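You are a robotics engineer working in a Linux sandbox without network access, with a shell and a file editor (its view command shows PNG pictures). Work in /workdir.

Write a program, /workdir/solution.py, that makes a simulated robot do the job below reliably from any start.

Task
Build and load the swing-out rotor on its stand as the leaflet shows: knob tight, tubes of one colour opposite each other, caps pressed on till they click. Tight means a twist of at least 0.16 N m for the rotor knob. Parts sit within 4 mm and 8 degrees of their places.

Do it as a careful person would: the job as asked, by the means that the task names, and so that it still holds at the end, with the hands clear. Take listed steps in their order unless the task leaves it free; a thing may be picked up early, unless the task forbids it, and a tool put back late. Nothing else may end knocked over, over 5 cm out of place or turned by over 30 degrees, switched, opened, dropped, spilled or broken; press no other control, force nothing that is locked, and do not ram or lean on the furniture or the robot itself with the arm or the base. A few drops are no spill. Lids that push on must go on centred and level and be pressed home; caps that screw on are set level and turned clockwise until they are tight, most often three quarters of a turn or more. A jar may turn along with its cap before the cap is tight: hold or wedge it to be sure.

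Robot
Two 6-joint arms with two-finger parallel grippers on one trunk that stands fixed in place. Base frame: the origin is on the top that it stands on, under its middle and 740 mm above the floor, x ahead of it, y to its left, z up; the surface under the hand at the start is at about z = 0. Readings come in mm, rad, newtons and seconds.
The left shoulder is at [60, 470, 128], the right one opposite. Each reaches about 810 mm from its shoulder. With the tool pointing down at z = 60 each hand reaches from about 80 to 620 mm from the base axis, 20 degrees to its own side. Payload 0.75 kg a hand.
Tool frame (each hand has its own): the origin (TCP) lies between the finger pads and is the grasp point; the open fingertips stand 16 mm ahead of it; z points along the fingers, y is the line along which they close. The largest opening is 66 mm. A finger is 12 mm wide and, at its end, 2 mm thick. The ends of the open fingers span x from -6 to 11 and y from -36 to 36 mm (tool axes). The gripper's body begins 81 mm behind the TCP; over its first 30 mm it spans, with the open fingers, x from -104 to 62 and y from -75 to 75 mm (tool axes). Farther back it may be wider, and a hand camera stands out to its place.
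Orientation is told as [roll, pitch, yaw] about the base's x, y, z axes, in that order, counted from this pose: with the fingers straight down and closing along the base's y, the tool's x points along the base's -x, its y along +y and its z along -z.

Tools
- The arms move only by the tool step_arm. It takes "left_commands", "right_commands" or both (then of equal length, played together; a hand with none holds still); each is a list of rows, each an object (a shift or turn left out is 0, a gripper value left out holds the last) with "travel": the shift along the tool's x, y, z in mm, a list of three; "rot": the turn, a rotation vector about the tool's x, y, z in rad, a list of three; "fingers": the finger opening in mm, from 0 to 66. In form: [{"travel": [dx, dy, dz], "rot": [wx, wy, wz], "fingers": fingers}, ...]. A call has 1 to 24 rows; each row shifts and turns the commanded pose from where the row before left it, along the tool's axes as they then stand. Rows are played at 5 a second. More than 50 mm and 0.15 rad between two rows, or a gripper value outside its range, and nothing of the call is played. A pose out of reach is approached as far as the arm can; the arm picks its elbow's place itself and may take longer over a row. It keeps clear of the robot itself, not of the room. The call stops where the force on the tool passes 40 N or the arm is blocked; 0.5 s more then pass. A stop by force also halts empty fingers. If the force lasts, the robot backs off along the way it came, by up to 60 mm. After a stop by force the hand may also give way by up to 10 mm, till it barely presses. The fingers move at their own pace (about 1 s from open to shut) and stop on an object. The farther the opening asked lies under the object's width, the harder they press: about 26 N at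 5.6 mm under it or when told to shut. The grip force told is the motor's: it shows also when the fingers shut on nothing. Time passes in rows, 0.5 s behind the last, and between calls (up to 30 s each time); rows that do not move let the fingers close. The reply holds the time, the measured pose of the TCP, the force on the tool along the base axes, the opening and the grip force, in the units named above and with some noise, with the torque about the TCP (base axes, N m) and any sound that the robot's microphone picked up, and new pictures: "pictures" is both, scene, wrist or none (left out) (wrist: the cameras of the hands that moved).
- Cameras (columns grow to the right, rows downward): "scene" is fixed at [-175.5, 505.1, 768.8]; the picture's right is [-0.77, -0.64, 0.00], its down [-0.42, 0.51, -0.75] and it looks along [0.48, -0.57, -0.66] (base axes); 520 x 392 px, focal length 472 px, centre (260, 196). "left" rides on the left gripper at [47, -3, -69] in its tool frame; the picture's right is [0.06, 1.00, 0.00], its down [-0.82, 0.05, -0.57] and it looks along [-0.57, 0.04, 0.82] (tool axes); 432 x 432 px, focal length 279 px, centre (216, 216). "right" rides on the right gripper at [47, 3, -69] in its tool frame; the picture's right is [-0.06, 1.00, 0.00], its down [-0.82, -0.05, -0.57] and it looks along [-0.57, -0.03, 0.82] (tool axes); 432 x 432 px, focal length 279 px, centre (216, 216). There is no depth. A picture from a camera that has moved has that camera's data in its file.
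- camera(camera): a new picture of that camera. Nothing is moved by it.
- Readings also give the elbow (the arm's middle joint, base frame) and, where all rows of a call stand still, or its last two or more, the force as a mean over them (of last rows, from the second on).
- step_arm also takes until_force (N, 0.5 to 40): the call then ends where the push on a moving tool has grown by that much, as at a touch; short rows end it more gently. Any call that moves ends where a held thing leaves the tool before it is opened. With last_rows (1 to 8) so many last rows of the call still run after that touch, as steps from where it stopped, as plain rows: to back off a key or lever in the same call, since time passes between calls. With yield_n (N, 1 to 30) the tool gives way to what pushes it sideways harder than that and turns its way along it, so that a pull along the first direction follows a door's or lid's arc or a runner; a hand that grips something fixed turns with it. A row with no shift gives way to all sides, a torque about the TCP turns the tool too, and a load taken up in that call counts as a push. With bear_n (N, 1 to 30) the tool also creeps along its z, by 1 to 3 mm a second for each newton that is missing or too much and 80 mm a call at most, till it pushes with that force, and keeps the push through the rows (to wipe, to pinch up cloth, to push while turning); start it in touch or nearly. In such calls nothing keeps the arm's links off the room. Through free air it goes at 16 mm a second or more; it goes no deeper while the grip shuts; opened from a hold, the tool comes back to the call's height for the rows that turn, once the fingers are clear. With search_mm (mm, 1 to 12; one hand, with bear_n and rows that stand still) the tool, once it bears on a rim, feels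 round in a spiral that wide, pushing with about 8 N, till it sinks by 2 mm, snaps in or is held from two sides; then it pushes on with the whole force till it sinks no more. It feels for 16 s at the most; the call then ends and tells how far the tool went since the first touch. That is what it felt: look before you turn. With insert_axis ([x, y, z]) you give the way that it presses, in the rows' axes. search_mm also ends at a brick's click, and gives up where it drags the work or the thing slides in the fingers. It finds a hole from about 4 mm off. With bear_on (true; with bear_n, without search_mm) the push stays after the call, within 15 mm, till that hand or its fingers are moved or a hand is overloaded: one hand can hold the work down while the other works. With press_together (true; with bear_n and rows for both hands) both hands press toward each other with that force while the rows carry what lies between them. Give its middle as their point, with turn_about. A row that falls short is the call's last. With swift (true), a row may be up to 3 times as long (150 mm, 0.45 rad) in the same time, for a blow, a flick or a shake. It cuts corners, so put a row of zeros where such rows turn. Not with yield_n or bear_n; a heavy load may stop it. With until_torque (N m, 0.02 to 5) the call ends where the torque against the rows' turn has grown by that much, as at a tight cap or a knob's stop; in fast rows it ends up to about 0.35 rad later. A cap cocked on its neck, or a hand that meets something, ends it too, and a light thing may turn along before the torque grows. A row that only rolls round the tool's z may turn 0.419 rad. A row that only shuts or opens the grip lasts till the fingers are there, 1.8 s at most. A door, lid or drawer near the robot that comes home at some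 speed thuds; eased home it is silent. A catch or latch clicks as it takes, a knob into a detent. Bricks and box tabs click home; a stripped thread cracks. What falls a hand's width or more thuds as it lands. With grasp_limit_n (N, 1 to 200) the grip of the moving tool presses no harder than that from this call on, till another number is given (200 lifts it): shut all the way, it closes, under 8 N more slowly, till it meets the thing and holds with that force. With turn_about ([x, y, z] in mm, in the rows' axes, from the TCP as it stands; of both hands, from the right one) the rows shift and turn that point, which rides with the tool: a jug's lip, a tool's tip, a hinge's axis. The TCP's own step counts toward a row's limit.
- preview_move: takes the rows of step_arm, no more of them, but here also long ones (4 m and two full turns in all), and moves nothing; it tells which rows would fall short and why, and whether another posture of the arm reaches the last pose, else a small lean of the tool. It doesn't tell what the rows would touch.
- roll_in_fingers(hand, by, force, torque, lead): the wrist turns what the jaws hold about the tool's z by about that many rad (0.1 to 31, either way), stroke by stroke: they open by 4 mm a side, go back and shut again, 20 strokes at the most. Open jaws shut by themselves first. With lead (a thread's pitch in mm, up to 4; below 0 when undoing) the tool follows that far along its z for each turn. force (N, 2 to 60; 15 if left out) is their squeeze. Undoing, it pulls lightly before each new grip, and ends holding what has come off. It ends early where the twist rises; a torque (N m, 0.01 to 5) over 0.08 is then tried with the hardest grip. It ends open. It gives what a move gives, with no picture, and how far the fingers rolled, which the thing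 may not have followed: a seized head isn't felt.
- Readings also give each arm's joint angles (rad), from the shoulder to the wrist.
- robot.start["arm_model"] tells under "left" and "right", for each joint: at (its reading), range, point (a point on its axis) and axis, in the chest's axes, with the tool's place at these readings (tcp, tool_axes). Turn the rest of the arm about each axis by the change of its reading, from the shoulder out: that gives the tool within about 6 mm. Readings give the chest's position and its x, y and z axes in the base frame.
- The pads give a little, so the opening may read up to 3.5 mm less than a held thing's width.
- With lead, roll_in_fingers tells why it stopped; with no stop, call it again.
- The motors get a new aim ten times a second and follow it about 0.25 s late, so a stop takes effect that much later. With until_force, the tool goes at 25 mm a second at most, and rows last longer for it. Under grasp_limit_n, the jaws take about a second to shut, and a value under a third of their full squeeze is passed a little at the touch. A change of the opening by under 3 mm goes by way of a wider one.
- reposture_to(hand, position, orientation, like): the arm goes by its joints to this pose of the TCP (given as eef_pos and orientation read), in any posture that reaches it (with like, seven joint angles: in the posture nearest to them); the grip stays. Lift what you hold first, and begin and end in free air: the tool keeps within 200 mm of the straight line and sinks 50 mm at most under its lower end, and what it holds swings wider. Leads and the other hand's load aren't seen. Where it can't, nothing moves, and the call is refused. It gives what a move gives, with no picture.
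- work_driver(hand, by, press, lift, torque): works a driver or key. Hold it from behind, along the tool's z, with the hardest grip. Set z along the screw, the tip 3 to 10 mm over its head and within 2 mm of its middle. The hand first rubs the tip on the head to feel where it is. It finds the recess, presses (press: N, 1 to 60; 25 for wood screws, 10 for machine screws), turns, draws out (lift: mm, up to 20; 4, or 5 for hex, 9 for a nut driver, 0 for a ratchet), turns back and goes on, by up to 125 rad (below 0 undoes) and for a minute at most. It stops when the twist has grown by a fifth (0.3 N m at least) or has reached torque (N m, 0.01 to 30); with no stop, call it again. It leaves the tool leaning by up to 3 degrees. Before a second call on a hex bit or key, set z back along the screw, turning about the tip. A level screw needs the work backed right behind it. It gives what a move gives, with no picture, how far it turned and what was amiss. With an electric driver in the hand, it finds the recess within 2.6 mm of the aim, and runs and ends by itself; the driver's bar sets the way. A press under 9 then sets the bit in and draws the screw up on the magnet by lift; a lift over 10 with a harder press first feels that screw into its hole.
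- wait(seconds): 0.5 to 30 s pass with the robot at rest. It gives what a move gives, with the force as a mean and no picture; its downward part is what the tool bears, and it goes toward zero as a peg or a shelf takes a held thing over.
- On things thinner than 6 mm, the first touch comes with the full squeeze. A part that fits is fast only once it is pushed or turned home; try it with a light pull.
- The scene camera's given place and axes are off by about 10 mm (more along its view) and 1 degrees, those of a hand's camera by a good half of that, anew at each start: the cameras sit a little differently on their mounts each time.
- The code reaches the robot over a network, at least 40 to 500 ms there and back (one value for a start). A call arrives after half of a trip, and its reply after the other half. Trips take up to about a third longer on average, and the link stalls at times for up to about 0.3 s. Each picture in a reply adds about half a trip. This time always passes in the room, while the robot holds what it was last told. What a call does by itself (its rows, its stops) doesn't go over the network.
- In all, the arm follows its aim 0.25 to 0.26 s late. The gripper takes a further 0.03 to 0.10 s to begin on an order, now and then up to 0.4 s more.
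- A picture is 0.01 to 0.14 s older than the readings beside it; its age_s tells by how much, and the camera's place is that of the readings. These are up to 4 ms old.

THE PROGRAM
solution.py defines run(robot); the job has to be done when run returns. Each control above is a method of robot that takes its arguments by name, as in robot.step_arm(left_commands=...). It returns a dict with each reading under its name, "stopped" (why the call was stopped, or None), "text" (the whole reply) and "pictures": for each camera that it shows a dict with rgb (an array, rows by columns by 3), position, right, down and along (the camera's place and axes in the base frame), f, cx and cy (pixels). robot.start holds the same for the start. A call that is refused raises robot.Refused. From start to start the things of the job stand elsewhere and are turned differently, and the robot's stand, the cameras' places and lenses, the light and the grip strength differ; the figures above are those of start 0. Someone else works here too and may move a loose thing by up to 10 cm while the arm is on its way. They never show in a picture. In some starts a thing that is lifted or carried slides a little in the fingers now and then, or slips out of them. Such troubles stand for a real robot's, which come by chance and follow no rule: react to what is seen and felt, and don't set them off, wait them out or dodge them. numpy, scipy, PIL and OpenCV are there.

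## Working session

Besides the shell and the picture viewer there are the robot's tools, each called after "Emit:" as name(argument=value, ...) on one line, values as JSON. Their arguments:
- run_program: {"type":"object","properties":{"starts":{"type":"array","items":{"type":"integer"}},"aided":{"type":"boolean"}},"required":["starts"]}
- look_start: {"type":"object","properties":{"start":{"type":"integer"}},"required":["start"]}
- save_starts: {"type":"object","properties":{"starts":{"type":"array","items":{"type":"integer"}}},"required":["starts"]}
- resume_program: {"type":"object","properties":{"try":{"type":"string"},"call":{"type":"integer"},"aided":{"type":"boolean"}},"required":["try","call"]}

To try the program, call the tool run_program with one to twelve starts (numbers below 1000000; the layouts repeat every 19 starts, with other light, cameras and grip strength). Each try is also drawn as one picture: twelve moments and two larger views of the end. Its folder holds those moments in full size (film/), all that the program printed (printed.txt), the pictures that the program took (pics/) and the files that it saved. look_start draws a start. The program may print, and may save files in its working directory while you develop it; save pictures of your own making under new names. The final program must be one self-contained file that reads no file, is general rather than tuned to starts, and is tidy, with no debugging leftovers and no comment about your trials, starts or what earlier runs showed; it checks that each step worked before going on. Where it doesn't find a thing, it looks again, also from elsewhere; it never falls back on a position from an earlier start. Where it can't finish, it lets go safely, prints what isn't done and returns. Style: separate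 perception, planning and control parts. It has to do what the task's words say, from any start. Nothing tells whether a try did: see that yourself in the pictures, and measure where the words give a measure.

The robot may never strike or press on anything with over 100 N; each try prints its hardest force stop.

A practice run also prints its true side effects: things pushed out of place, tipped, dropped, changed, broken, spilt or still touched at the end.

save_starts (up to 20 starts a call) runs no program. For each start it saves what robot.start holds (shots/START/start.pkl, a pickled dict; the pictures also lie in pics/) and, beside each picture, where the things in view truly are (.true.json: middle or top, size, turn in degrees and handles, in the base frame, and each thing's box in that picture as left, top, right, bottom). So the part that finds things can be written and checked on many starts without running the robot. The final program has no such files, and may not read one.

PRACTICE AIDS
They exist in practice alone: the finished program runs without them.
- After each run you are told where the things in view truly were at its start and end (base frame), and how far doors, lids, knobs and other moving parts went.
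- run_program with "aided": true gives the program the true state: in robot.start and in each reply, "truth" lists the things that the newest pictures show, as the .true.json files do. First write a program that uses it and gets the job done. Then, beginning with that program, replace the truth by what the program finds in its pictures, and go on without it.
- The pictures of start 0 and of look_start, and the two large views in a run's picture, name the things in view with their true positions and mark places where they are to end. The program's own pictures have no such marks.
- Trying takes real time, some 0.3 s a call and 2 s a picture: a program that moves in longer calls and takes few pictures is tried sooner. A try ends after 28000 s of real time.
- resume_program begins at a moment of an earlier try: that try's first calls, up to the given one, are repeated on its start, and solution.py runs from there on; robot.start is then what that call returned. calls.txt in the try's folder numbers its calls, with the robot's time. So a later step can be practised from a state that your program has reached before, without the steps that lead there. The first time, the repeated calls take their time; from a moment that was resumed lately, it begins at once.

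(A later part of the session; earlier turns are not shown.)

```bash
cd /workdir && cat src/50_planning.py
```

```text
# ======================================================================================
# Planning
# ======================================================================================

@dataclass
class Handling:
    """How a kind of part is gripped and mounted."""

    width: float  # between the fingers
    pinches: tuple  # heights on the part at which it is pinched for mounting, the best first
    spare_pinches: tuple  # further heights that do for turning it over on the table
    entry: float  # how far above its place it begins to slide in
    hover: float  # how far above its place it is clear of everything
    most_tilt: float = 60 * DEG
    release: float = 0.0  # how far above its place the fingers must let go of it
    shortfall: float = 5.0  # how much higher than that it may stick and still slide home
    pace: float = 30.0  # how far it is carried in one row


HANDLING = {
    ROTOR: Handling(38, (24,), (), 35, 76, 50 * DEG, shortfall=10, pace=14),
    COLLAR: Handling(32, (10.5,), (6,), 20, 40, 40 * DEG),
    KNOB: Handling(37.5, (19,), (15,), 8, 28, 0, release=3),
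    BUCKET: Handling(38, (80, 85), (48, 10), 75, 95),
    ADAPTER: Handling(29.6, (89,), (50, 10), 87, 107, release=9),
    CAP: Handling(41.6, (38,), (46, 17), 10, 65, 40 * DEG),
    **{shape: Handling(21, (114,), (65,), 94, 114, 70 * DEG, release=2) for shape in TUBES},
}
HEADINGS = np.arange(24) * 15 * DEG
STANDOFF = 60.0
SPREAD_TO_TAKE = 16.0  # how much wider than a part the fingers open to come round it
SPREAD_TO_LEAVE = 11.0
HEADROOM = 130.0  # over this height a hand passes above anything that stands on the table
JOINT_LEVERS = np.array([420, 420, 320, 130, 200, 90])
BEST_SIGHT = 22 * DEG  # from the fingers' line to the middle of the part of the picture that they leave free
WRIST_STROKE = 2.4  # how far the wrist rolls to either side when it turns the knob


def lift_for(part):
    """How far a part must rise to be clear of where it rests."""
    if part.perched:
        return HANDLING[part.shape].hover if part.posture != "lying" else 50.0
    return 66.0 if part.shape in TUBES and part.posture == "upright" else 30.0


def hover_over(place):
    """How far above a place a part is clear of everything."""
    return HANDLING[place.shape].hover if place.seat else lift_for(Part(place.shape, place.pose))


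def spins_at(place):
    """The turns about its own axis, counted in headings, with which a part may go to a place."""
    play = 0 if place.seat else 30 * DEG if Part(place.shape, place.pose).posture == "lying" else math.pi
    return np.flatnonzero(np.abs(wrap(HEADINGS, place.shape.period or HEADINGS[1])) < play + 0.01)


class Grasps:
    """The ways to hold a part: tool poses in its axes, by kind of grasp and heading."""

    def __init__(self, part):
        shape, handling = part.shape, HANDLING[part.shape]
        kinds = []
        for rank, height in enumerate(handling.pinches + handling.spare_pinches):
            for tilt in np.arange(-180, 180, 10) * DEG:
                between_fingers = shape.height - height if math.cos(tilt) > 0 else height
                if between_fingers < 30 or abs(math.sin(tilt)) > 0.8:
                    kinds.append((rank, height, tilt))
        rank, height, tilt = np.array(kinds).T[..., None]
        self.twist = wrap(bearing(part.pose[2]), HEADINGS[1]) * (part.posture == "lying")  # levels the fingers
        pinch_point = PINCH_POINT * [shape is not KNOB, 1, 1] + 3 * UP * (shape in TUBES and part.posture == "lying")
        self.poses = shift(z=height) @ hand_attitude(HEADINGS + self.twist, tilt) @ shift(*-pinch_point)
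        self.drawbacks = np.minimum(rank, 1)
        self.for_mounting = (rank < len(handling.pinches)) & (np.abs(tilt) < handling.most_tilt + 0.01)

    def aligned(self, place):
        """A place on the table, turned so that the level grasps stay level there."""
        return place if place.seat else place.turned(-self.twist)


@dataclass
class Transfer:
    """A way to take a part to a place."""

    arm: object
    part: Part
    grasp: np.ndarray  # the tool's pose in the part's axes
    place: Place
    cost: float
    drag: np.ndarray  # the shift by which the closing fingers roll a lying part aside

    @property
    def goal(self):
        return self.place.pose

    @property
    def hover(self):
        return hover_over(self.place)

    @property
    def tools(self):
        """The tool's poses where it meets and where it leaves the part."""
        return [self.part.pose @ self.grasp, self.goal @ self.grasp]


@dataclass
class Tug:
    """A way to drag a part along the table."""

    arm: object
    part: Part
    tools: list  # the tool's poses where it meets and where it leaves the part
    cost: float


def cheapest(ways):
    """The best of those ways that can be taken, or None."""
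    return min((way for way in ways if way and np.isfinite(way.cost)), key=lambda way: way.cost, default=None)


class Planner:
    """Chooses grasps, viewpoints and paths that keep the arms clear of everything."""

    ROOMY = 30.0
    AWKWARD = 4.5  # the cost from which a transfer has little slack for a slip
    MOST_REMOVALS = 7

    def __init__(self, scene, arms):
        self.scene, self.things, self.arms = scene, scene.things, arms
        self.mishaps = {arm: [] for arm in arms}  # tool poses that did not work out
        self.removed = []  # parts that were shifted on the table, once for each time
        self.chance = np.random.default_rng(0)

    def partner(self, arm):
        return next(other for other in self.arms if other is not arm)

    def gaps(self, points, radii, ignore=(), extra=()):
        """How far balls stay from the room, as far as it matters."""
        gaps = np.minimum(points[..., 2] - radii, self.ROOMY)
        radii = np.broadcast_to(radii, gaps.shape)
        for thing in self.things + [Part(BERTH, np.eye(4))]:
            if thing not in ignore:
                near = norm(points - thing.middle) - radii < thing.size + self.ROOMY
                if near.any():
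                    gaps[near] = np.minimum(gaps[near], thing.distance(points[near]) - radii[near])
        for balls in extra:
            gaps = np.minimum(gaps, balls.distance(points.reshape(-1, 3)).reshape(gaps.shape) - radii)
        return gaps

    def clearance(self, arm, postures, extra=()):
        """How far an arm, with what it holds, stays from the room in each posture."""
        balls = arm_balls(arm.model.chain, postures, arm.opening)
        gaps = self.gaps(balls.centres, balls.radii, [arm.load], extra).min(axis=1)
        if arm.load:
            points = apply(arm.model.chain.tool(postures) @ arm.hold, arm.load.shape.skin)
            gaps = np.minimum(gaps, self.gaps(points, 2.0, [arm.load], extra).min(axis=1))
        return gaps

    def pose_costs(self, arm, tools, opening, ignore, extra=()):
        """How awkward each tool pose is; infinite where it is out of reach or blocked."""
        postures = arm.model.chain.solve(tools)
        slack = Chain.slack(postures)
        costs = np.full(len(tools), np.inf)
        able = slack > 0.03
        balls = arm_balls(arm.model.chain, postures[able], opening)
        gaps = self.gaps(balls.centres, balls.radii, ignore, extra)
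        tight = np.maximum(np.min(gaps / (0.4 + 0.05 * balls.radii), axis=1), 1e-3)
        costs[able] = np.where(tight > 1, 1.5 / tight, np.inf) + 0.04 / slack[able] + 0.1 * postures[able, 3] ** 2
        for mishap in self.mishaps[arm]:
            apart = (tools - mishap)[:, :3] / [0.7, 0.7, 0.7, 80]
            costs += np.exp(-np.sum(apart**2, axis=(1, 2)))
        return costs

    def visit_costs(self, arm, part, pose, grasps, rise, wanted=True, spread=SPREAD_TO_TAKE):
        """How awkward it is to come to each wanted grasp along the fingers and to leave it straight up."""
        tools = pose @ grasps
        width = HANDLING[part.shape].width
        camera_up, askew, upward = np.moveaxis(tools[..., 2, :3], -1, 0)
        costs = 0.5 * (np.arccos(np.clip(-upward, -1, 1)) / (30 * DEG)) ** 2 + 0.15 * (camera_up > 0.1) + 8 * askew**2
        most_askew = 0.15 if lean(pose) < 0.15 else 0.55
        costs[~(wanted & (upward < 0.05) & (np.abs(askew) < most_askew))] = np.inf
        juts = [Part(replace(part.shape, solids=part.shape.solids[1:]), pose)] if part.shape.period else []
        for back, up, opening in ((0, 0, width + spread), (0, rise, width), (0, 0, width), (0, rise / 2, width),
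                                  (STANDOFF / 2, 0, width + spread), (STANDOFF, 0, WIDE_OPEN)):
            able = np.isfinite(costs)
            if able.any():
                costs[able] += self.pose_costs(arm, shift(z=up) @ tools[able] @ shift(z=-back), opening, [part], juts) / 2
        return costs

    def taking_costs(self, arm, part, grasps, wanted=True):
        """The costs of picking a part up, by drag, kind of grasp and heading, and the drags."""
        sideways = unit(np.cross(UP, part.pose[:3, 2]))
        asides = (0, 6, -6, 11, -11) if part.posture == "lying" and not part.perched else (0,)
        drags = shift(*np.outer(sideways, asides))
        costs = [self.visit_costs(arm, part, drag @ part.pose, grasps.poses, lift_for(part), wanted) + (aside / 7) ** 2
                 for drag, aside in zip(drags, asides)]
        return np.array(costs) + grasps.drawbacks, drags

    def leaving_costs(self, arm, part, place, grasps, wanted=True, spread=SPREAD_TO_TAKE):
        release = HANDLING[part.shape].release if place.seat else 0
        return self.visit_costs(arm, part, shift(z=release) @ place.pose, grasps, hover_over(place) - release, wanted, spread)

    def transfer(self, part, place):
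        """The best way to take a part to a place, or None."""
        grasps = Grasps(part)
        place, spins = grasps.aligned(place), spins_at(place)
        found = []
        for arm in self.arms:
            taking, drags = self.taking_costs(arm, part, grasps, grasps.for_mounting | (place.seat is None))
            leaving = self.leaving_costs(arm, part, place, grasps.poses, np.isfinite(taking).any(axis=(0, 2))[:, None])
            costs = np.array([taking + np.roll(leaving, -spin, axis=1) for spin in spins])
            spin, drag, kind, heading = np.unravel_index(costs.argmin(), costs.shape)
            found.append(Transfer(arm, part, grasps.poses[kind, heading], place.turned(HEADINGS[spins[spin]]), costs.min(), drags[drag]))
        return cheapest(found)

    def first_leg(self, part, goal, stops):
        """The first transfer of the easiest way to a goal that may lead over stopovers, or None."""
        grasps, places = Grasps(part), [goal] + stops
        legs = np.full((len(places) + 1, len(places)), np.inf)  # from each place, and last from where the part is
        for arm in self.arms:
            visits = []
            for place in places:
                costs = self.leaving_costs(arm, part, grasps.aligned(place), grasps.poses, grasps.for_mounting | (place.seat is None))
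                visits.append(np.min([np.roll(costs, -spin, axis=1) for spin in spins_at(place)], axis=0))
            visits = np.array(visits)
            takings = [*visits + grasps.drawbacks, self.taking_costs(arm, part, grasps)[0].min(axis=0)]
            legs = np.minimum(legs, [np.min(taking + visits, axis=(1, 2)) for taking in takings])
        efforts = legs**2 + 6
        totals = efforts[-1] + dijkstra(efforts[:-1].T, indices=0)
        note('  route', part.shape.name, totals.min(), totals.argmin()); self.totals, self.legs, self.stops = totals, legs, places  #dbg
        ways = (self.transfer(part, places[index]) for index in np.argsort(totals)[:np.isfinite(totals).sum()])
        return next(filter(None, ways), None)

    def adapted(self, way):
        """A transfer made to suit the way the part now sits in the fingers, or None."""
        grasp, spins = inverse(way.arm.hold), HEADINGS[spins_at(way.place)]
        costs = self.leaving_costs(way.arm, way.part, way.place, turn("z", spins) @ grasp, spread=SPREAD_TO_LEAVE - 2)
        costs += np.abs(wrap(spins))
        return replace(way, grasp=grasp, place=way.place.turned(spins[costs.argmin()])) if np.isfinite(costs).any() else None

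    def free_spots(self, part, radius, count, shunned=()):
        """Roomy places of the floor that an arm reaches well, the best first."""
        floor, axis = self.scene.floor, self.scene.stand.foot
        room = np.min([thing.distance(floor + [0, 0, 8]) - 110 * (thing in shunned) for thing in self.things if thing is not part], axis=0)
        room = np.minimum(room, norm(floor - axis) - ROTOR.radius - 10)
        shoulders = sorted((arm.model.chain.shoulder[:2, 3] for arm in self.arms), key=lambda point: norm(point - axis[:2]))
        stretch = np.min(((cdist(floor[:, :2], shoulders) - 380) / 120) ** 4 + [0, 1], axis=1)
        costs = norm(floor - part.foot) / 200 + (80 / np.maximum(room, 1)) ** 3 + stretch
        costs[room < radius + 22] = np.inf
        spots = []
        while len(spots) < count and np.isfinite(costs.min()):
            spots.append(floor[costs.argmin()])
            costs[norm(floor - spots[-1]) < 70] = np.inf
        return [shift(*spot) for spot in spots]

    def resting_places(self, part, shunned=()):
        """Places on the table where a part can be left, standing rather than lying."""
        shape = part.shape
        poses = [] if shape in TUBES else self.free_spots(part, shape.radius, 16, shunned)
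        if shape is not ROTOR:
            level = shift(-shape.height / 2, 0, shape.radius) @ turn("y", math.pi / 2)
            poses += [spot @ turn("z", heading) @ level for index, spot in enumerate(self.free_spots(part, part.size, 12, shunned))
                      for heading in HEADINGS[index % 4::4]]
        return [Place(shape, None, pose) for pose in poses]

    def removal(self, part, shunned=()):
        """A transfer that takes a part to a better place on the table, or None."""
        if self.removed.count(part) >= self.MOST_REMOVALS:
            return None
        return next(filter(None, (self.transfer(part, place) for place in self.resting_places(part, shunned)[:40])), None)

    def rough_grips(self, arm, part, count=40000):
        """Tool poses that get hold of a part somehow, if need be aslant and by the fingertips, with their costs."""
        height, heading, tilt, roll, aside, short = self.chance.uniform(
            [3, 0, 0, 0, -10, 0], [part.shape.height - 3, 2 * math.pi, 75 * DEG, 2 * math.pi, 10, 7], (count, 6)).T
        tools = (shift(*apply(part.pose, np.outer(height, UP)).T) @ hand_attitude(heading, tilt, roll)
                 @ shift(*-PINCH_POINT) @ shift(0, aside, -short))
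        closing = tools[:, :3, 1]
        costs = (closing @ part.pose[:3, 2] / 0.3) ** 2 + (closing[:, 2] / 0.5) ** 2 + (aside / 8) ** 2 + (short / 6) ** 2
        for back in (0, STANDOFF / 2, STANDOFF):
            tools, costs = tools[costs < 6], costs[costs < 6]
            costs += self.pose_costs(arm, tools @ shift(z=-back), HANDLING[part.shape].width + SPREAD_TO_TAKE, [part]) / 2
        best = np.argsort(costs)[:60]
        return tools[best], costs[best]

    def ways_out(self, part):
        """Strokes along the table that take a part to more room, each with how hard it is to pick up there."""
        skin = apply(part.pose, part.shape.skin)
        for direction, length in itertools.product(turn("z", HEADINGS[::2])[:, :3, 0], (25, 50, 80)):
            track = skin + np.linspace(0, length, 6)[:, None, None] * direction
            room = np.min([thing.distance(track) for thing in self.scene.others(part)], axis=0)
            touching, gain = np.sum(room < 0.5, axis=1), room[-1].mean() - room[0].mean()
            if touching.max() <= touching[0] + 3 and gain > 0:
                moved = Part(part.shape, shift(*length * direction) @ part.pose)
                taking = min(self.visit_costs(arm, part, moved.pose, Grasps(moved).poses, lift_for(moved)).min()
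                             for arm in self.arms)
                yield length * direction + 2 * UP, min(taking, 20) - min(gain, 50) / 10

    def tug(self, part):
        """A way to drag a low part that cannot be picked up to where there is more room, or None."""
        if part.middle[2] > 42 or self.removed.count(part) >= self.MOST_REMOVALS:
            return None
        grips, found = {arm: self.rough_grips(arm, part) for arm in self.arms}, []
        for (stroke, outlook), (arm, (tools, costs)) in itertools.product(self.ways_out(part), grips.items()):
            for share, back in ((0.5, 0), (1, 0), (1, STANDOFF / 2), (1, STANDOFF)):
                poses = shift(*share * stroke) @ tools @ shift(z=-back)
                costs = costs + self.pose_costs(arm, poses, HANDLING[part.shape].width + SPREAD_TO_LEAVE, [part]) / 2
            found += [Tug(arm, part, [tool, shift(*stroke) @ tool], cost + outlook) for tool, cost in zip(tools, costs)]
        return cheapest(found)

    def obstructions(self, places):
        """The loose parts that take up the room needed at these places, the tallest first."""
        shape = places[0].shape
        if shape is ROTOR:
            room, margin = [Block((0, -40, 0), (91, 40, 200), self.scene.stand.pose @ quarter) for quarter in QUARTERS], 14
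        else:
            room, margin = [Part(shape, place.pose) for place in places], 4
        parts = [part for part in self.scene.loose() if part.shape is not ROTOR
                 and min(space.distance(apply(part.pose, part.shape.skin)).min() for space in room) < margin]
        return sorted(parts, key=lambda part: -part.middle[2])

    def pairing(self, places):
        """Gives each loose part the place that makes the transfers easiest: (part, place, transfer or None)."""
        parts = self.scene.loose(*(place.shape for place in places))
        ways = {(part, place): None if self.obstructions([place]) else self.transfer(part, place)
                for part in parts for place in places if part.shape is place.shape}
        plans = [list(zip(parts, order)) for order in itertools.permutations(places, len(parts))]
        plan = min((pairs for pairs in plans if all(pair in ways for pair in pairs)), default=[],
                   key=lambda pairs: sum(ways[pair].cost if ways[pair] else 30 for pair in pairs))
        return [(*pair, ways[pair]) for pair in plan]

    def relay(self, part, place, places):
        """The first transfer of a way over the table or, for a tube, over another adapter; or None."""
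        stops = [other.lent_to(part.shape) for other in places if other is not place and part.shape in TUBES]
        if self.removed.count(part) < self.MOST_REMOVALS:
            stops += self.resting_places(part)
        return self.first_leg(part, place, stops)

    def next_transfer(self, places):
        """The transfer that best serves to fill these places."""
        plan = self.pairing(places)
        direct = {part: way for part, _, way in plan if way}
        clearing = (direct.get(part) or self.removal(part) for part in self.obstructions(places))
        relays = (self.relay(part, place, places) for part, place, way in plan if not self.obstructions([place])
                  and (way is None or way.cost > self.AWKWARD and part not in self.removed))
        farthest_first = sorted(direct.values(), key=lambda way: -norm(way.goal[:3, 3] - way.arm.model.chain.shoulder[:3, 3]))
        making_room = (self.removal(other, [part]) for part, _, _ in plan for other in self.neighbours(part))
        tugs = map(self.tug, self.obstructions(places) + [part for part, _, _ in plan])
        for way in filter(None, itertools.chain(clearing, relays, farthest_first, making_room, tugs)):
            if isinstance(way, Tug) or way.place.seat is None:
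                self.removed.append(way.part)
            return way
        raise NoWay(f"the {plan[0][0].shape.name} cannot be taken to its place" if plan else f"no {places[0].shape.name} was found")

    def neighbours(self, part):
        """The parts that rest close to this one and can be moved, the nearest first."""
        others = [other for other in self.scene.loose() if other is not part and norm(other.middle - part.middle) < 140
                  and (other.shape not in TUBES or other.posture == "lying")]
        return sorted(others, key=lambda other: norm(other.middle - part.middle))

    def lookout(self, way):
        """A posture in which the other arm is clear of a transfer and sees its end, or None."""
        arm, shape, chain = way.arm, way.part.shape, way.arm.model.chain
        postures = [chain.solve(shift(z=up) @ pose @ way.grasp @ shift(z=-back)) for pose in (way.goal, way.part.pose)
                    for up, back in ((way.hover, 0), (0, 0), (0, STANDOFF), (way.hover + 40, 0))]
        postures += [arm.joints, *np.linspace(postures[3], postures[7], 5)[1:-1]]
        if shape is KNOB:
            postures += [np.r_[posture[:5], roll] for posture in postures[1:3] for roll in np.linspace(-3, 3, 12)]
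        busy = [arm_balls(chain, posture, HANDLING[shape].width) for posture in postures]
        targets = way.goal[:3, 3] + line((0, 0, way.hover - 25), (0, 0, way.hover + 0.7 * shape.height), 8)[:, :3]
        busy.append(Balls(targets[[0, -1]], np.full(2, shape.radius + 10.0)))
        own_eye = (chain.tool(postures[0]) @ arm.model.mount)[:3, 3]
        choices = self.viewpoints(self.partner(arm), targets, 220, 35 * DEG, busy, [way.part, self.scene.stand], [own_eye], busy[:1])
        return choices[0][1] if choices else None

    def blind_spot(self, unseen, visited):
        """The middle of the largest patch of unseen spots within reach; failing that, the stand's foot."""
        shoulders = [arm.model.chain.shoulder[:3, 3] for arm in self.arms]
        unseen = unseen[cdist(unseen, shoulders).min(axis=1) < 700]
        for point in visited:
            unseen = unseen[norm(unseen - point) > 130]
        if len(unseen) == 0:
            return self.scene.stand.foot + [0, 0, 20]
        return unseen[np.argmax(np.sum(cdist(unseen, unseen) < 110, axis=1))]

    def path(self, arm, goal):
        """Postures that lead an arm to the goal posture."""
        extra = [self.partner(arm).balls]
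        start = arm.joints
        ends = np.array([start, goal])
        at_ends = self.clearance(arm, ends, extra)

        def length(*route):
            return norm(np.diff(route, axis=0) * JOINT_LEVERS).sum()

        def clear(here, there):
            postures = np.linspace(here, there, 3 + int(length(here, there) / 10))
            needed = np.min(at_ends - 1 + margin / 160 * cdist(postures * JOINT_LEVERS, ends * JOINT_LEVERS), axis=1)
            return np.all(self.clearance(arm, postures, extra) >= np.minimum(needed, margin))

        above = [self.raised(arm, end) for end in ends]
        for margin, count in ((24, 100), (16, 150), (8, 250)):
            for route in ([start, *above, goal], [start, goal]):
                if all(map(clear, route, route[1:])):
                    return route[1:]
            from_start, to_goal = [], []
            for node in sorted(self.waypoints(arm, ends, count, margin, extra), key=lambda node: length(start, node, goal)):
                entered, left = clear(start, node), clear(node, goal)
                if entered and left:
                    return [node, goal]
                from_start += [node] * bool(entered)
                to_goal += [node] * bool(left)
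            pairs = sorted(itertools.product(from_start, to_goal), key=lambda pair: length(start, *pair, goal))
            for index in np.unique(np.geomspace(1, len(pairs), 60).astype(int)) if pairs else ():
                if clear(*pairs[index - 1]):
                    return [*pairs[index - 1], goal]
        raise NoWay(f"there is no clear way for the {arm.side} arm")

    def raised(self, arm, joints):
        """The posture straight above this one that comes nearest to having headroom."""
        chain = arm.model.chain
        tool = chain.tool(joints)
        lowest = apply(tool @ arm.hold, arm.load.shape.skin)[:, 2].min() if arm.load else tool[2, 3] - 20
        postures = chain.solve(shift(z=np.linspace(max(HEADROOM - lowest, 0), 0, 6)) @ tool)
        return next(iter(postures[Chain.slack(postures) > 0.03]), joints)

    def waypoints(self, arm, ends, count, margin, extra):
        """Clear postures above and beside the direct way between two postures."""
        shares = np.clip(self.chance.uniform(-0.3, 1.3, (count, 1)), 0, 1)
        aside = self.chance.normal(0, 1, (2, count)) * self.chance.uniform(0, 120, count)
        direct = ends[0] + shares * (ends[1] - ends[0])
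        postures = arm.model.chain.solve(shift(*aside, self.chance.uniform(0, 200, count)) @ arm.model.chain.tool(direct))
        postures = np.clip(postures, Chain.LOWER + 0.05, Chain.UPPER - 0.05)
        return postures[self.clearance(arm, postures, extra) >= margin]

    def viewpoints(self, arm, targets, distance, elevation, busy=(), ignore=(), earlier=(), screens=()):
        """Postures from which an arm's camera sees points well, each with its cost, the best first."""
        middle = targets.mean(axis=0)
        heading, steepness, away = (axis.ravel() for axis in np.meshgrid(
            HEADINGS, np.arange(15, 90, 10) * DEG, distance * np.array([0.85, 1, 1.2, 1.45, 1.8])))
        sight = turn("y", -BEST_SIGHT)[:3, 2]
        tools = (shift(*middle) @ hand_attitude(heading, math.pi / 2 - steepness - BEST_SIGHT)
                 @ shift(*(-arm.model.mount[:3, 3] - away[:, None] * sight).T))
        postures = arm.model.chain.solve(tools)
        eyes = (tools @ arm.model.mount)[:, :3, 3]
        costs = 4 * np.abs(np.log(away / distance)) + ((steepness - elevation) / (25 * DEG)) ** 2 + 0.3 * postures[:, 3] ** 2
        costs += norm((postures - arm.joints) * JOINT_LEVERS) / 1000
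        for eye in earlier:
            costs += 6 * np.exp(-(norm(unit(eyes - middle) - unit(eye - middle)) / 0.5) ** 2)
        able = np.flatnonzero((Chain.slack(postures) > 0.08) & (tools[:, 2, 3] > HEADROOM) & (tools[:, 0, 3] > 0))
        able = able[self.clearance(arm, postures[able], busy) > 22]
        screens = [thing for thing in self.things if thing.shape.opaque and thing not in ignore] + list(screens)
        able = able[np.argsort(costs[able])[:40]]
        for index in able:
            costs[index] += 8 * np.mean(np.any([screen.hides(targets, eyes[index]) for screen in screens], axis=0))
        return [(costs[index], postures[index]) for index in able[np.argsort(costs[able])]]
```

```bash
cd /workdir && cat src/65_skills.py
```

```text
# ======================================================================================
# Control: looking around and handling parts
# ======================================================================================

# Stations high above the table, as x, y, z and the hand's heading, tilt and roll in degrees.
SURVEY = {
    "left": [(330, 260, 270, 0, 0, -30), (370, 200, 240, 0, 0, -90), (330, 190, 270, -45, 5, -110), (380, 130, 260, 0, 0, -175),
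             (270, 310, 280, 0, 0, -120), (200, 220, 270, 0, 0, -175), (220, 190, 280, 0, 0, -50), (200, 90, 270, 0, 0, 10),
             (330, 70, 250, 0, 0, 50), (350, 60, 230, -55, 25, 50), (310, 80, 260, 0, -10, -20), (330, 60, 230, -70, 25, 0),
             (240, 30, 270, -70, 5, -40), (280, -60, 240, -65, 30, 100), (260, 100, 220, 0, 25, -30)],
    "right": [(370, -420, 270, 0, 0, 0), (380, -390, 240, 0, 0, -55), (350, -370, 270, 0, -14, -115), (470, -450, 260, 0, 0, -150),
              (390, -410, 230, 10, 15, 10),
              (380, -300, 280, 0, -3, 75), (380, -240, 270, 30, 8, 120), (300, -220, 280, 45, -8, 135), (200, -170, 270, 0, 0, 200),
              (360, -170, 240, 0, 0, 90), (330, -190, 270, 45, -12, 0), (350, -170, 220, 90, 22, -80), (330, -160, 270, 0, 0, -40),
              (280, -110, 270, 60, 0, -160), (190, -130, 280, 70, -8, -165), (90, -150, 270, 0, 0, -80), (220, -150, 270, 0, 0, 20),
              (260, -30, 230, 60, 25, -75), (280, -20, 260, 65, 15, 50), (340, -40, 230, 50, 20, -110)],
}
PARKING = {"left": (330, 330, 300, 0, 0, -25), "right": (370, -410, 300, 0, 0, 10)}


def station_pose(x, y, z, *angles):
    return shift(x, y, z) @ hand_attitude(*np.multiply(angles, DEG))


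class Hands:
    """What the two arms can do together."""

    # Shifts (mm) and turns (degrees) that are tried in turn when a part does not slide in.
    FUMBLES = [(0, 0, 0), (0, 0, 0), (1.2, 0, 1), (-1.2, 0, -1), (0, 1.2, -1), (0, -1.2, 1),
               (0, 0, 4), (0, 0, -4), (1.7, 1.7, 0), (-1.7, -1.7, 0), (1.7, -1.7, 0), (-1.7, 1.7, 0)]
    TIGHT = 0.3  # N m beyond the wrist's friction; well over the twist that the knob needs

    def __init__(self, scene, planner):
        self.scene, self.planner, self.arms = scene, planner, planner.arms

    @property
    def heard_click(self):
        """Whether a click was heard since the last grasp."""
        return any(arm.heard_click for arm in self.arms)

    # ---- moving and looking

    def travel(self, arm, joints, insist=True):
        if Chain.slack(joints) < -0.02:
            raise NoWay(f"a pose is out of the {arm.side} arm's reach")
        arm.take_hold_of_command()
        try:
            path = self.planner.path(arm, joints)
        except NoWay:
            if not insist:
                raise
            note('no way; parking the other arm')  #dbg
            self.park(self.planner.partner(arm), insist=False)
            path = self.planner.path(arm, joints)
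        arm.follow(path, HANDLING[arm.load.shape].pace if arm.load else 45)
        if not arm.command_known:
            arm.take_hold_of_command()
            arm.follow([joints])

    def travel_to(self, arm, tool, insist=True):
        self.travel(arm, arm.model.chain.solve(tool), insist)

    def park(self, arm, insist=True):
        self.travel_to(arm, station_pose(*PARKING[arm.side]), insist)

    def stand_by(self, way):
        """Takes the other arm out of the way of a transfer, if possible to where it can watch."""
        partner, lookout = self.planner.partner(way.arm), self.planner.lookout(way)
        if lookout is None:
            self.park(partner)
        else:
            self.travel(partner, lookout)

    def look(self, arm):
        view = arm.look()
        view.screens = [self.planner.partner(arm).balls]
        return view

    def look_with_both(self):
        return [self.look(arm) for arm in self.arms]

    def survey(self):
        """Pictures of the whole table."""
        for arm in self.arms:
            self.park(arm)
        views = []
        for arm in self.arms:
            for station in SURVEY[arm.side]:
                with suppress(NoWay):
                    self.travel_to(arm, station_pose(*station))
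                    views.append(self.look(arm))
            self.park(arm)
        return views

    def look_at(self, points, count, distance, elevation, ignore=()):
        """Pictures of some points from several sides."""
        views = []
        for _ in range(count):
            choices = [(cost, arm, joints) for arm in self.arms for cost, joints in self.planner.viewpoints(
                arm, points, distance, elevation, [self.planner.partner(arm).balls], ignore, [view.eye for view in views])[:1]]
            if choices:
                _, arm, joints = min(choices, key=lambda choice: choice[0])
                with suppress(NoWay):
                    self.travel(arm, joints)
                    views.append(self.look(arm))
        return views

    def look_at_assembly(self):
        points = apply(self.scene.stand.pose, ring(70, 110, 8)[:, :3])
        return self.look_at(points, 4, 270, 40 * DEG, self.scene.mounted(STAND, *self.scene.KINDS))

    # ---- gripping and letting go

    def close_in(self, arm, tool):
        """Brings the open fingers round a part, once they are well lined up before it."""
        for _ in range(3):
            arm.glide(tool @ shift(z=-22))
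            if norm((inverse(tool) @ arm.tool)[:2, 3]) < 4:
                break
            note('NB lined up badly', (inverse(tool) @ arm.tool)[:3, 3])  #dbg
            arm.glide(tool @ shift(z=-STANDOFF))
            arm.take_hold_of_command()
        arm.glide(tool, 10)

    def check_before_touching(self, arm, part):
        """Measures a part from close by, and makes sure that nothing has been moved."""
        views = self.look_with_both()
        fit = self.scene.fit_loose(part, [views[self.arms.index(arm)]])
        note(' refit', difference(fit.pose, part.pose) * U6, fit.support, fit.evidence); snap('take', views, part.shape, fit.pose, self.scene.things)  #dbg
        note(' others', [(p.shape.name, round(f.support, 2), f.evidence) for p in self.scene.loose() for f in [self.scene.fit_loose(p, views)] if f.support < .5 and f.evidence > 15])  #dbg
        expected, part.pose = Part(part.shape, part.pose), fit.pose
        if fit.support < 0.45 or norm(part.middle - expected.middle) > 10:
            raise Trouble(f"the {part.shape.name} is not where it was")
        for other in self.scene.vanished(views):
            raise Trouble(f"a {other.shape.name} has been moved")
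        if norm(part.top - expected.top) > 14:
            raise Outdated(f"the {part.shape.name} points another way")

    def tug(self, way):
        """Drags a part along the table and leaves it there."""
        arm, part, expected = way.arm, way.part, way.part.middle
        note('NB TUG', part.shape.name, part.middle, arm.side, (way.tools[1] - way.tools[0])[:3, 3], way.cost)  #dbg
        self.park(self.planner.partner(arm))
        self.travel_to(arm, way.tools[0] @ shift(z=-STANDOFF))
        self.check_before_touching(arm, part)
        start, end = shift(*part.middle - expected) @ way.tools
        arm.grip(HANDLING[part.shape].width + SPREAD_TO_TAKE)
        self.close_in(arm, start)
        arm.grip(0)
        arm.glide(end, 8, free=False)
        self.let_go(arm)

    def grasp(self, way):
        arm, part = way.arm, way.part
        note('TAKE', part.shape.name, part.middle, 'lean', round(lean(part.pose) / DEG), arm.side, 'tilt', round(math.acos(-way.grasp[2, 2]) / DEG), 'cost', way.cost, 'to', way.goal[:3, 3])  #dbg
        self.stand_by(way)
        self.travel_to(arm, way.drag @ part.pose @ way.grasp @ shift(z=-STANDOFF))
        self.check_before_touching(arm, part)
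        for listener in self.arms:
            listener.heard_click = False
        part.pose = way.drag @ part.pose
        tool = part.pose @ way.grasp
        arm.grip(HANDLING[part.shape].width + SPREAD_TO_TAKE)
        self.close_in(arm, tool)
        note(' at grasp', difference(arm.tool, tool) * U6)  #dbg
        if norm(difference(arm.tool, tool)[:3]) > 7:
            raise Trouble(f"the fingers did not get round the {part.shape.name}")
        arm.grip(0)
        note(' closed', arm.opening, arm.reply[arm.side + '_finger_force'], difference(arm.tool, tool) * U6)  #dbg
        if not arm.grips(part.shape):
            raise Trouble(f"the fingers missed the {part.shape.name}")
        arm.load, arm.hold = part, inverse(arm.tool) @ part.pose
        arm.lags.load_changed()

    def lift(self, arm):
        part = arm.load
        along = part.pose[:3, 2] if lean(part.pose) < 0.2 else UP
        arm.glide(shift(*lift_for(part) * along) @ arm.tool, 12)

    def let_go(self, arm):
        """Opens the fingers and draws them back."""
        arm.load = None
        arm.lags.load_changed()
        arm.grip(max(arm.opening, 20) + 1 + SPREAD_TO_LEAVE)
        for retreat in (arm.tool @ shift(z=-STANDOFF), shift(z=STANDOFF) @ arm.tool):
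            with suppress(NoWay):
                arm.glide(retreat)
                break
        arm.grip(WIDE_OPEN)

    def observe_load(self, arm):
        """Measures how the part sits in the fingers."""
        part, views = arm.load, self.look_with_both()
        fit = self.scene.fit_held(part, arm.tool, views)
        note('  held', difference(inverse(arm.tool) @ fit.pose, arm.hold) * U6, round(fit.support, 2), fit.evidence, arm.opening); snap('held', views, part.shape, fit.pose, self.scene.things)  #dbg
        if fit.support > 0.35:
            part.pose, arm.hold = fit.pose, inverse(arm.tool) @ fit.pose
        return views

    # ---- putting parts in their places

    def carry_to(self, arm, pose, pace=10.0, free=True):
        """Moves the held part straight to a pose; returns how far off it ends."""
        arm.glide(pose @ inverse(arm.hold), pace, free)
        note('  moved', round(pose[2, 3], 1), difference(arm.load.pose, pose) * U6, 'F', arm.reply[arm.side + '_force'])  #dbg
        return arm.load.foot - pose[:3, 3]

    def bring_over(self, way):
        """Carries the part over its place and measures both; returns the transfer as it must go on."""
        arm, seat = way.arm, way.place.seat
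        if seat and way.part.shape is KNOB:
            wrist = arm.model.chain.solve(way.goal @ inverse(arm.hold))[5]
            way = replace(way, place=way.place.turned(wrist + WRIST_STROKE))
        self.travel_to(arm, shift(z=way.hover) @ way.goal @ inverse(arm.hold))
        views = self.observe_load(arm)
        if seat:
            self.scene.refit_mounted(seat, views)
        if norm(difference(inverse(arm.hold), way.grasp)[3:]) > 7 * DEG:
            name, way = way.part.shape.name, None if way.part.shape is KNOB and seat else self.planner.adapted(way)
            if way is None:
                raise NoWay(f"the {name} has turned too far in the fingers")
            self.stand_by(way)
            self.travel_to(arm, shift(z=way.hover) @ way.goal @ inverse(arm.hold))
            self.observe_load(arm)
        return way

    def put_down(self, way):
        way = self.bring_over(way)
        self.carry_to(way.arm, shift(z=way.hover - 14) @ way.goal)
        self.lower(way.arm, way.goal, [*np.arange(way.hover - 32, 8, -20), -1.5])
        if way.part.foot[2] > way.goal[2, 3] + 14:
            self.carry_to(way.arm, shift(z=way.hover) @ way.goal, free=False)
            raise NoWay(f"the {way.part.shape.name} cannot be set down there")
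        self.let_go(way.arm)
        way.part.pose = way.goal
        fit = self.scene.fit_loose(way.part, self.look_with_both())
        note(' PUT', difference(fit.pose, way.goal) * U6, fit.support)  #dbg
        if fit.support < 0.45:
            raise Trouble(f"the {way.part.shape.name} did not stay where it was put")
        way.part.pose = fit.pose

    def lower(self, arm, goal, heights):
        """Lowers the held part to these heights over a goal; tells whether nothing stopped it."""
        return all(self.carry_to(arm, shift(z=height) @ goal, 8, free=False)[2] < 6.5 for height in heights)

    def slide_in(self, arm, goal):
        """Lowers the held part into its place; tells whether it went all the way."""
        handling = HANDLING[arm.load.shape]
        for _ in range(3):
            self.carry_to(arm, shift(z=handling.hover - 8) @ goal)
            miss = self.carry_to(arm, shift(z=handling.entry + 4) @ goal, 8)
            if miss[2] > 14:
                return False
            if norm(miss[:2]) < 1.3:
                break
            self.carry_to(arm, shift(z=handling.hover) @ goal)
        stages = {max(handling.entry - 11, handling.release), min(handling.entry, 16), handling.release}
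        home = goal[2, 3] + handling.release
        if not self.lower(arm, goal, sorted(stages, reverse=True)):
            return arm.load.foot[2] < home + handling.shortfall
        self.observe_load(arm)
        if arm.load.foot[2] > home + 3.5:
            self.carry_to(arm, shift(z=handling.release - 3) @ goal, 8, free=False)
        return arm.load.foot[2] < home + handling.shortfall

    def insert(self, way):
        way = self.bring_over(way)
        for x, y, spin in self.FUMBLES:
            if self.slide_in(way.arm, shift(x, y) @ way.goal @ turn("z", spin * DEG)) or self.heard_click:
                return way
            note(' BLOCKED')  #dbg
            self.carry_to(way.arm, shift(z=way.hover) @ way.goal, free=False)
            way = self.bring_over(way)
        raise Trouble(f"the {way.part.shape.name} does not go into its place")

    def screw_down(self, arm):
        """Turns the gripped knob clockwise, stroke by stroke; tells whether it became tight."""
        friction = 0.12
        for _ in range(10):
            if arm.roll(WRIST_STROKE - arm.joints[5], 0.15, until_torque=0.2):
                friction = min(arm.twist, friction + 0.04)
                note('stroke', arm.twist, arm.load.foot - self.scene.stand.foot)  #dbg
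            else:
                for _ in range(12):
                    arm.roll(0.035)
                    note(' step', arm.twist, friction)  #dbg
                    if arm.twist > max(friction, 0.08) + self.TIGHT:
                        return True
            knob, arm.load = arm.load, None
            arm.grip(52)
            arm.roll(-WRIST_STROKE - arm.joints[5])
            arm.load, arm.hold = knob, inverse(arm.tool) @ knob.pose
            arm.grip(0)
        return False

    def press_home(self, arm):
        """Presses the gripped cap harder and harder; tells whether it clicked."""
        for force in (12, 17, 22):
            if not self.heard_click:
                arm.bear_down(force)
                note(' press', force, arm.load.foot - arm.load.seat.foot, arm.reply[arm.side + '_force'])  #dbg
        arm.bear_down(0)
        return self.heard_click

    def centre_rotor(self, arm):
        """Eases the rotor, by the gripped cap, into the middle of its play."""
        stand, skew = self.scene.stand.pose, self.scene.rotor_skew()
        note(' skew', skew / DEG)  #dbg
        if abs(skew) > 0.8 * DEG:
            self.carry_to(arm, stand @ turn("z", -skew) @ inverse(stand) @ arm.load.pose, 2, free=False)

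    def finish_mounting(self, way):
        """Fastens the gripped part if it needs that, lets go, and sees whether it sits right."""
        arm, part = way.arm, way.part
        part.seat = way.place.seat
        try:
            if part.shape is KNOB:
                part.fastened = self.screw_down(arm)
            if part.shape is CAP and (part.fastened or self.press_home(arm)):
                self.centre_rotor(arm)
        finally:
            self.let_go(arm)
            part.pose = way.goal
            part.fastened |= part.shape is CAP and self.heard_click

        def seen_in_place(views):
            return self.scene.settle_on(part, way.place, views, 0.45) and sits_right(part.pose, way.place)

        top = apply(way.goal, [[0, 0, part.shape.height]])
        seen = seen_in_place(self.look_with_both()) or seen_in_place(self.look_at(top, 3, 200, 45 * DEG, [part]))
        part.fastened &= part.seat is not None and part.foot[2] - way.goal[2, 3] < 2.5
        if not (seen or part.fastened):
            part.seat = None
            raise Trouble(f"the {part.shape.name} does not sit right")

    def carry_out(self, way):
        """Takes a part to its place; if that fails with the part in hand, puts it back."""
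        arm, origin = way.arm, Place(way.part.shape, None, way.part.pose)
        self.grasp(way)
        if way.part.seat is None:
            try:
                self.lift(arm)
                if way.place.seat is None:
                    return self.put_down(way)
                way = self.insert(way)
            except Trouble as trouble:  #dbg
                note('TROUBLE in hand' if arm.load else 'TROUBLE', trouble)  #dbg
                if not self.heard_click: arm.load and self.put_away(replace(way, place=origin)); raise  #dbg
            except Trouble:
                if not self.heard_click:
                    if arm.load:
                        self.put_away(replace(way, place=origin))
                    raise
        return self.finish_mounting(way)

    def put_away(self, way):
        """Leaves the held part at the place of this transfer, or else anywhere on the table."""
        with suppress(NoWay):
            way.arm.glide(shift(z=20) @ way.arm.tool)
        for place in [way.place] + self.planner.resting_places(way.part):
            choice = self.planner.adapted(replace(way, place=place))
            with suppress(NoWay):
                if choice:
                    self.put_down(choice)
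                    return
        while self.carry_to(way.arm, shift(z=-10) @ way.part.pose, free=False)[2] < 5:
            pass

    def stand_clear(self):
        """Frees both hands and parks them."""
        for arm in self.arms:
            if arm.opening < WIDE_OPEN - 3:
                self.let_go(arm)
        for arm in self.arms:
            self.park(arm)
```

```bash
cd /workdir && cat src/70_job.py; ls runs | tail -15; ls runs/022*83* | head -50
```

```text
# ======================================================================================
# The job
# ======================================================================================

class Job:
    """Works through the leaflet, one part at a time, and looks again whenever a step goes wrong."""

    MOST_STEPS = 70
    MOST_TROUBLES = 16
    MOST_SKEW = 1.4 * DEG

    def __init__(self, robot):
        self.robot = robot
        self.arms = [Arm(robot, side) for side in SIDES]
        self.scene = Scene([arm.model for arm in self.arms])
        self.planner = Planner(self.scene, self.arms)
        self.hands = Hands(self.scene, self.planner)
        self.regripped = []  # mounted parts that were gripped again, once for each time
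        self.askew = []

    def take_stock(self):
        """Finds all parts, if need be by looking into the corners that the survey leaves out."""
        scene = self.scene
        views = self.hands.survey()
        if scene.stand is None:
            scene.learn(views)
        else:
            scene.update(views)
        if scene.missing() and scene.mounted(ROTOR):
            views += self.hands.look_at_assembly()
            scene.update(views)
        examined, corners = [], []
        while scene.missing() and len(corners) < 6:
            hints = [hint.part for hint in scene.hints
                     if scene.could_be(hint.part) and all(norm(point - hint.part.middle) > 35 for point in examined)]
            note('missing', [s.name for s in scene.missing()], [(h.part.shape.name, *h.part.middle.round().astype(int).tolist(), round(lean(h.part.pose) / DEG), round(h.support, 2), round(h.merit, 2)) for h in scene.hints[:3]])  #dbg
            if hints and len(examined) < 2 + len(corners):
                examined.append(hints[0].middle)
                views += self.hands.look_at(apply(hints[0].pose, hints[0].shape.colour_points), 3, 190, 55 * DEG)
            else:
                corners.append(self.planner.blind_spot(scene.unseen_floor(views), corners))
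                views += self.hands.look_at(corners[-1][None], 3, 290, 60 * DEG)
            scene.update(views, examined)
        note('STOCK', [(p.shape.name, *p.middle.round().astype(int).tolist(), round(lean(p.pose) / DEG)) for p in scene.loose()])  #dbg

    def next_transfer(self):
        """What to do next, or None when nothing is left."""
        scene = self.scene
        for way in filter(None, map(self.second_grip, scene.unfastened())):
            return way
        if scene.open_places():
            return self.planner.next_transfer(scene.open_places())
        self.askew = scene.askew(self.hands.look_at_assembly())
        note('SKEW', scene.rotor_skew() / DEG)  #dbg
        if abs(scene.rotor_skew()) > self.MOST_SKEW:
            return cheapest(map(self.second_grip, scene.mounted(CAP)[:2]))
        return None

    def second_grip(self, part):
        """A way to grip a mounted part again, or None if that has been tried enough."""
        return self.planner.transfer(part, self.scene.place_of(part)) if self.regripped.count(part) < 3 else None

    def work(self):
        troubles, stock_known = 0, False
        for _ in range(self.MOST_STEPS):
            way = None
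            try:
                if not stock_known:
                    self.hands.stand_clear()
                    self.take_stock()
                    stock_known = True
                way = self.next_transfer()
                if way is None:
                    return
                if isinstance(way, Tug):
                    self.hands.tug(way)
                    stock_known = False
                else:
                    self.regripped += [way.part] * bool(way.part.seat)
                    self.hands.carry_out(way)
            except (Trouble, self.robot.Refused) as trouble:
                print("Trouble:", trouble)
                stock_known, troubles = isinstance(trouble, Outdated), troubles + 1
                if way and not way.part.fastened and (isinstance(trouble, Slip) or way.part.seat):
                    self.scene.things.remove(way.part)
                if way and not isinstance(trouble, (Slip, Outdated)):
                    self.planner.mishaps[way.arm] += way.tools
                if troubles > self.MOST_TROUBLES:
                    return

    def undone(self):
        """What is left to do, in words."""
        counts = [(shape.number - len(self.scene.mounted(shape)), shape) for shapes, _, _ in LEAFLET_STEPS for shape in shapes]
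        return ([f"{count} x {shape.name} not in place" for count, shape in counts if count]
                + [f"{part.shape.name} not fastened" for part in self.scene.unfastened()]
                + [f"{part.shape.name} does not sit right" for part in self.askew])


def run(robot):
    job = Job(robot)
    try:
        job.work()
    finally:
        with suppress(Trouble, robot.Refused):
            job.hands.stand_clear()
        print("Not done: " + "; ".join(job.undone()) if job.undone() else "The rotor is built and loaded.")
021_start78
021_start79
021_start80
021_start81
021_start82
022_start83
022_start84
022_start85
022_start86
022_start87
022_start88
022_start89
022_start90
022_start91
022_start92
calls.txt
film
film.png
log.pkl
pics
printed.txt
s0083_take_ada.jpg
s0092_held_ada.jpg
s0103_take_buc.jpg
s0111_held_buc.jpg
s0122_take_kno.jpg
s0130_held_kno.jpg
s0141_take_col.jpg
s0151_held_col.jpg
s0162_take_rot.jpg
s0172_held_rot.jpg
s0179_held_rot.jpg
s0184_done_rot.jpg
s0188_take_col.jpg
s0196_held_col.jpg
s0203_held_col.jpg
s0208_done_col.jpg
s0212_take_kno.jpg
s0220_held_kno.jpg
s0226_held_kno.jpg
s0262_done_kno.jpg
s0267_take_buc.jpg
s0276_held_buc.jpg
s0283_held_buc.jpg
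s0288_held_buc.jpg
s0298_held_buc.jpg
s0303_done_buc.jpg
s0308_take_buc.jpg
s0316_held_buc.jpg
s0323_held_buc.jpg
s0328_done_buc.jpg
s0333_take_buc.jpg
s0341_held_buc.jpg
s0348_held_buc.jpg
s0353_done_buc.jpg
s0357_take_buc.jpg
s0365_held_buc.jpg
s0372_held_buc.jpg
s0377_done_buc.jpg
s0381_take_ada.jpg
s0389_held_ada.jpg
s0396_held_ada.jpg
s0401_done_ada.jpg
s0405_take_ada.jpg
s0414_held_ada.jpg
```

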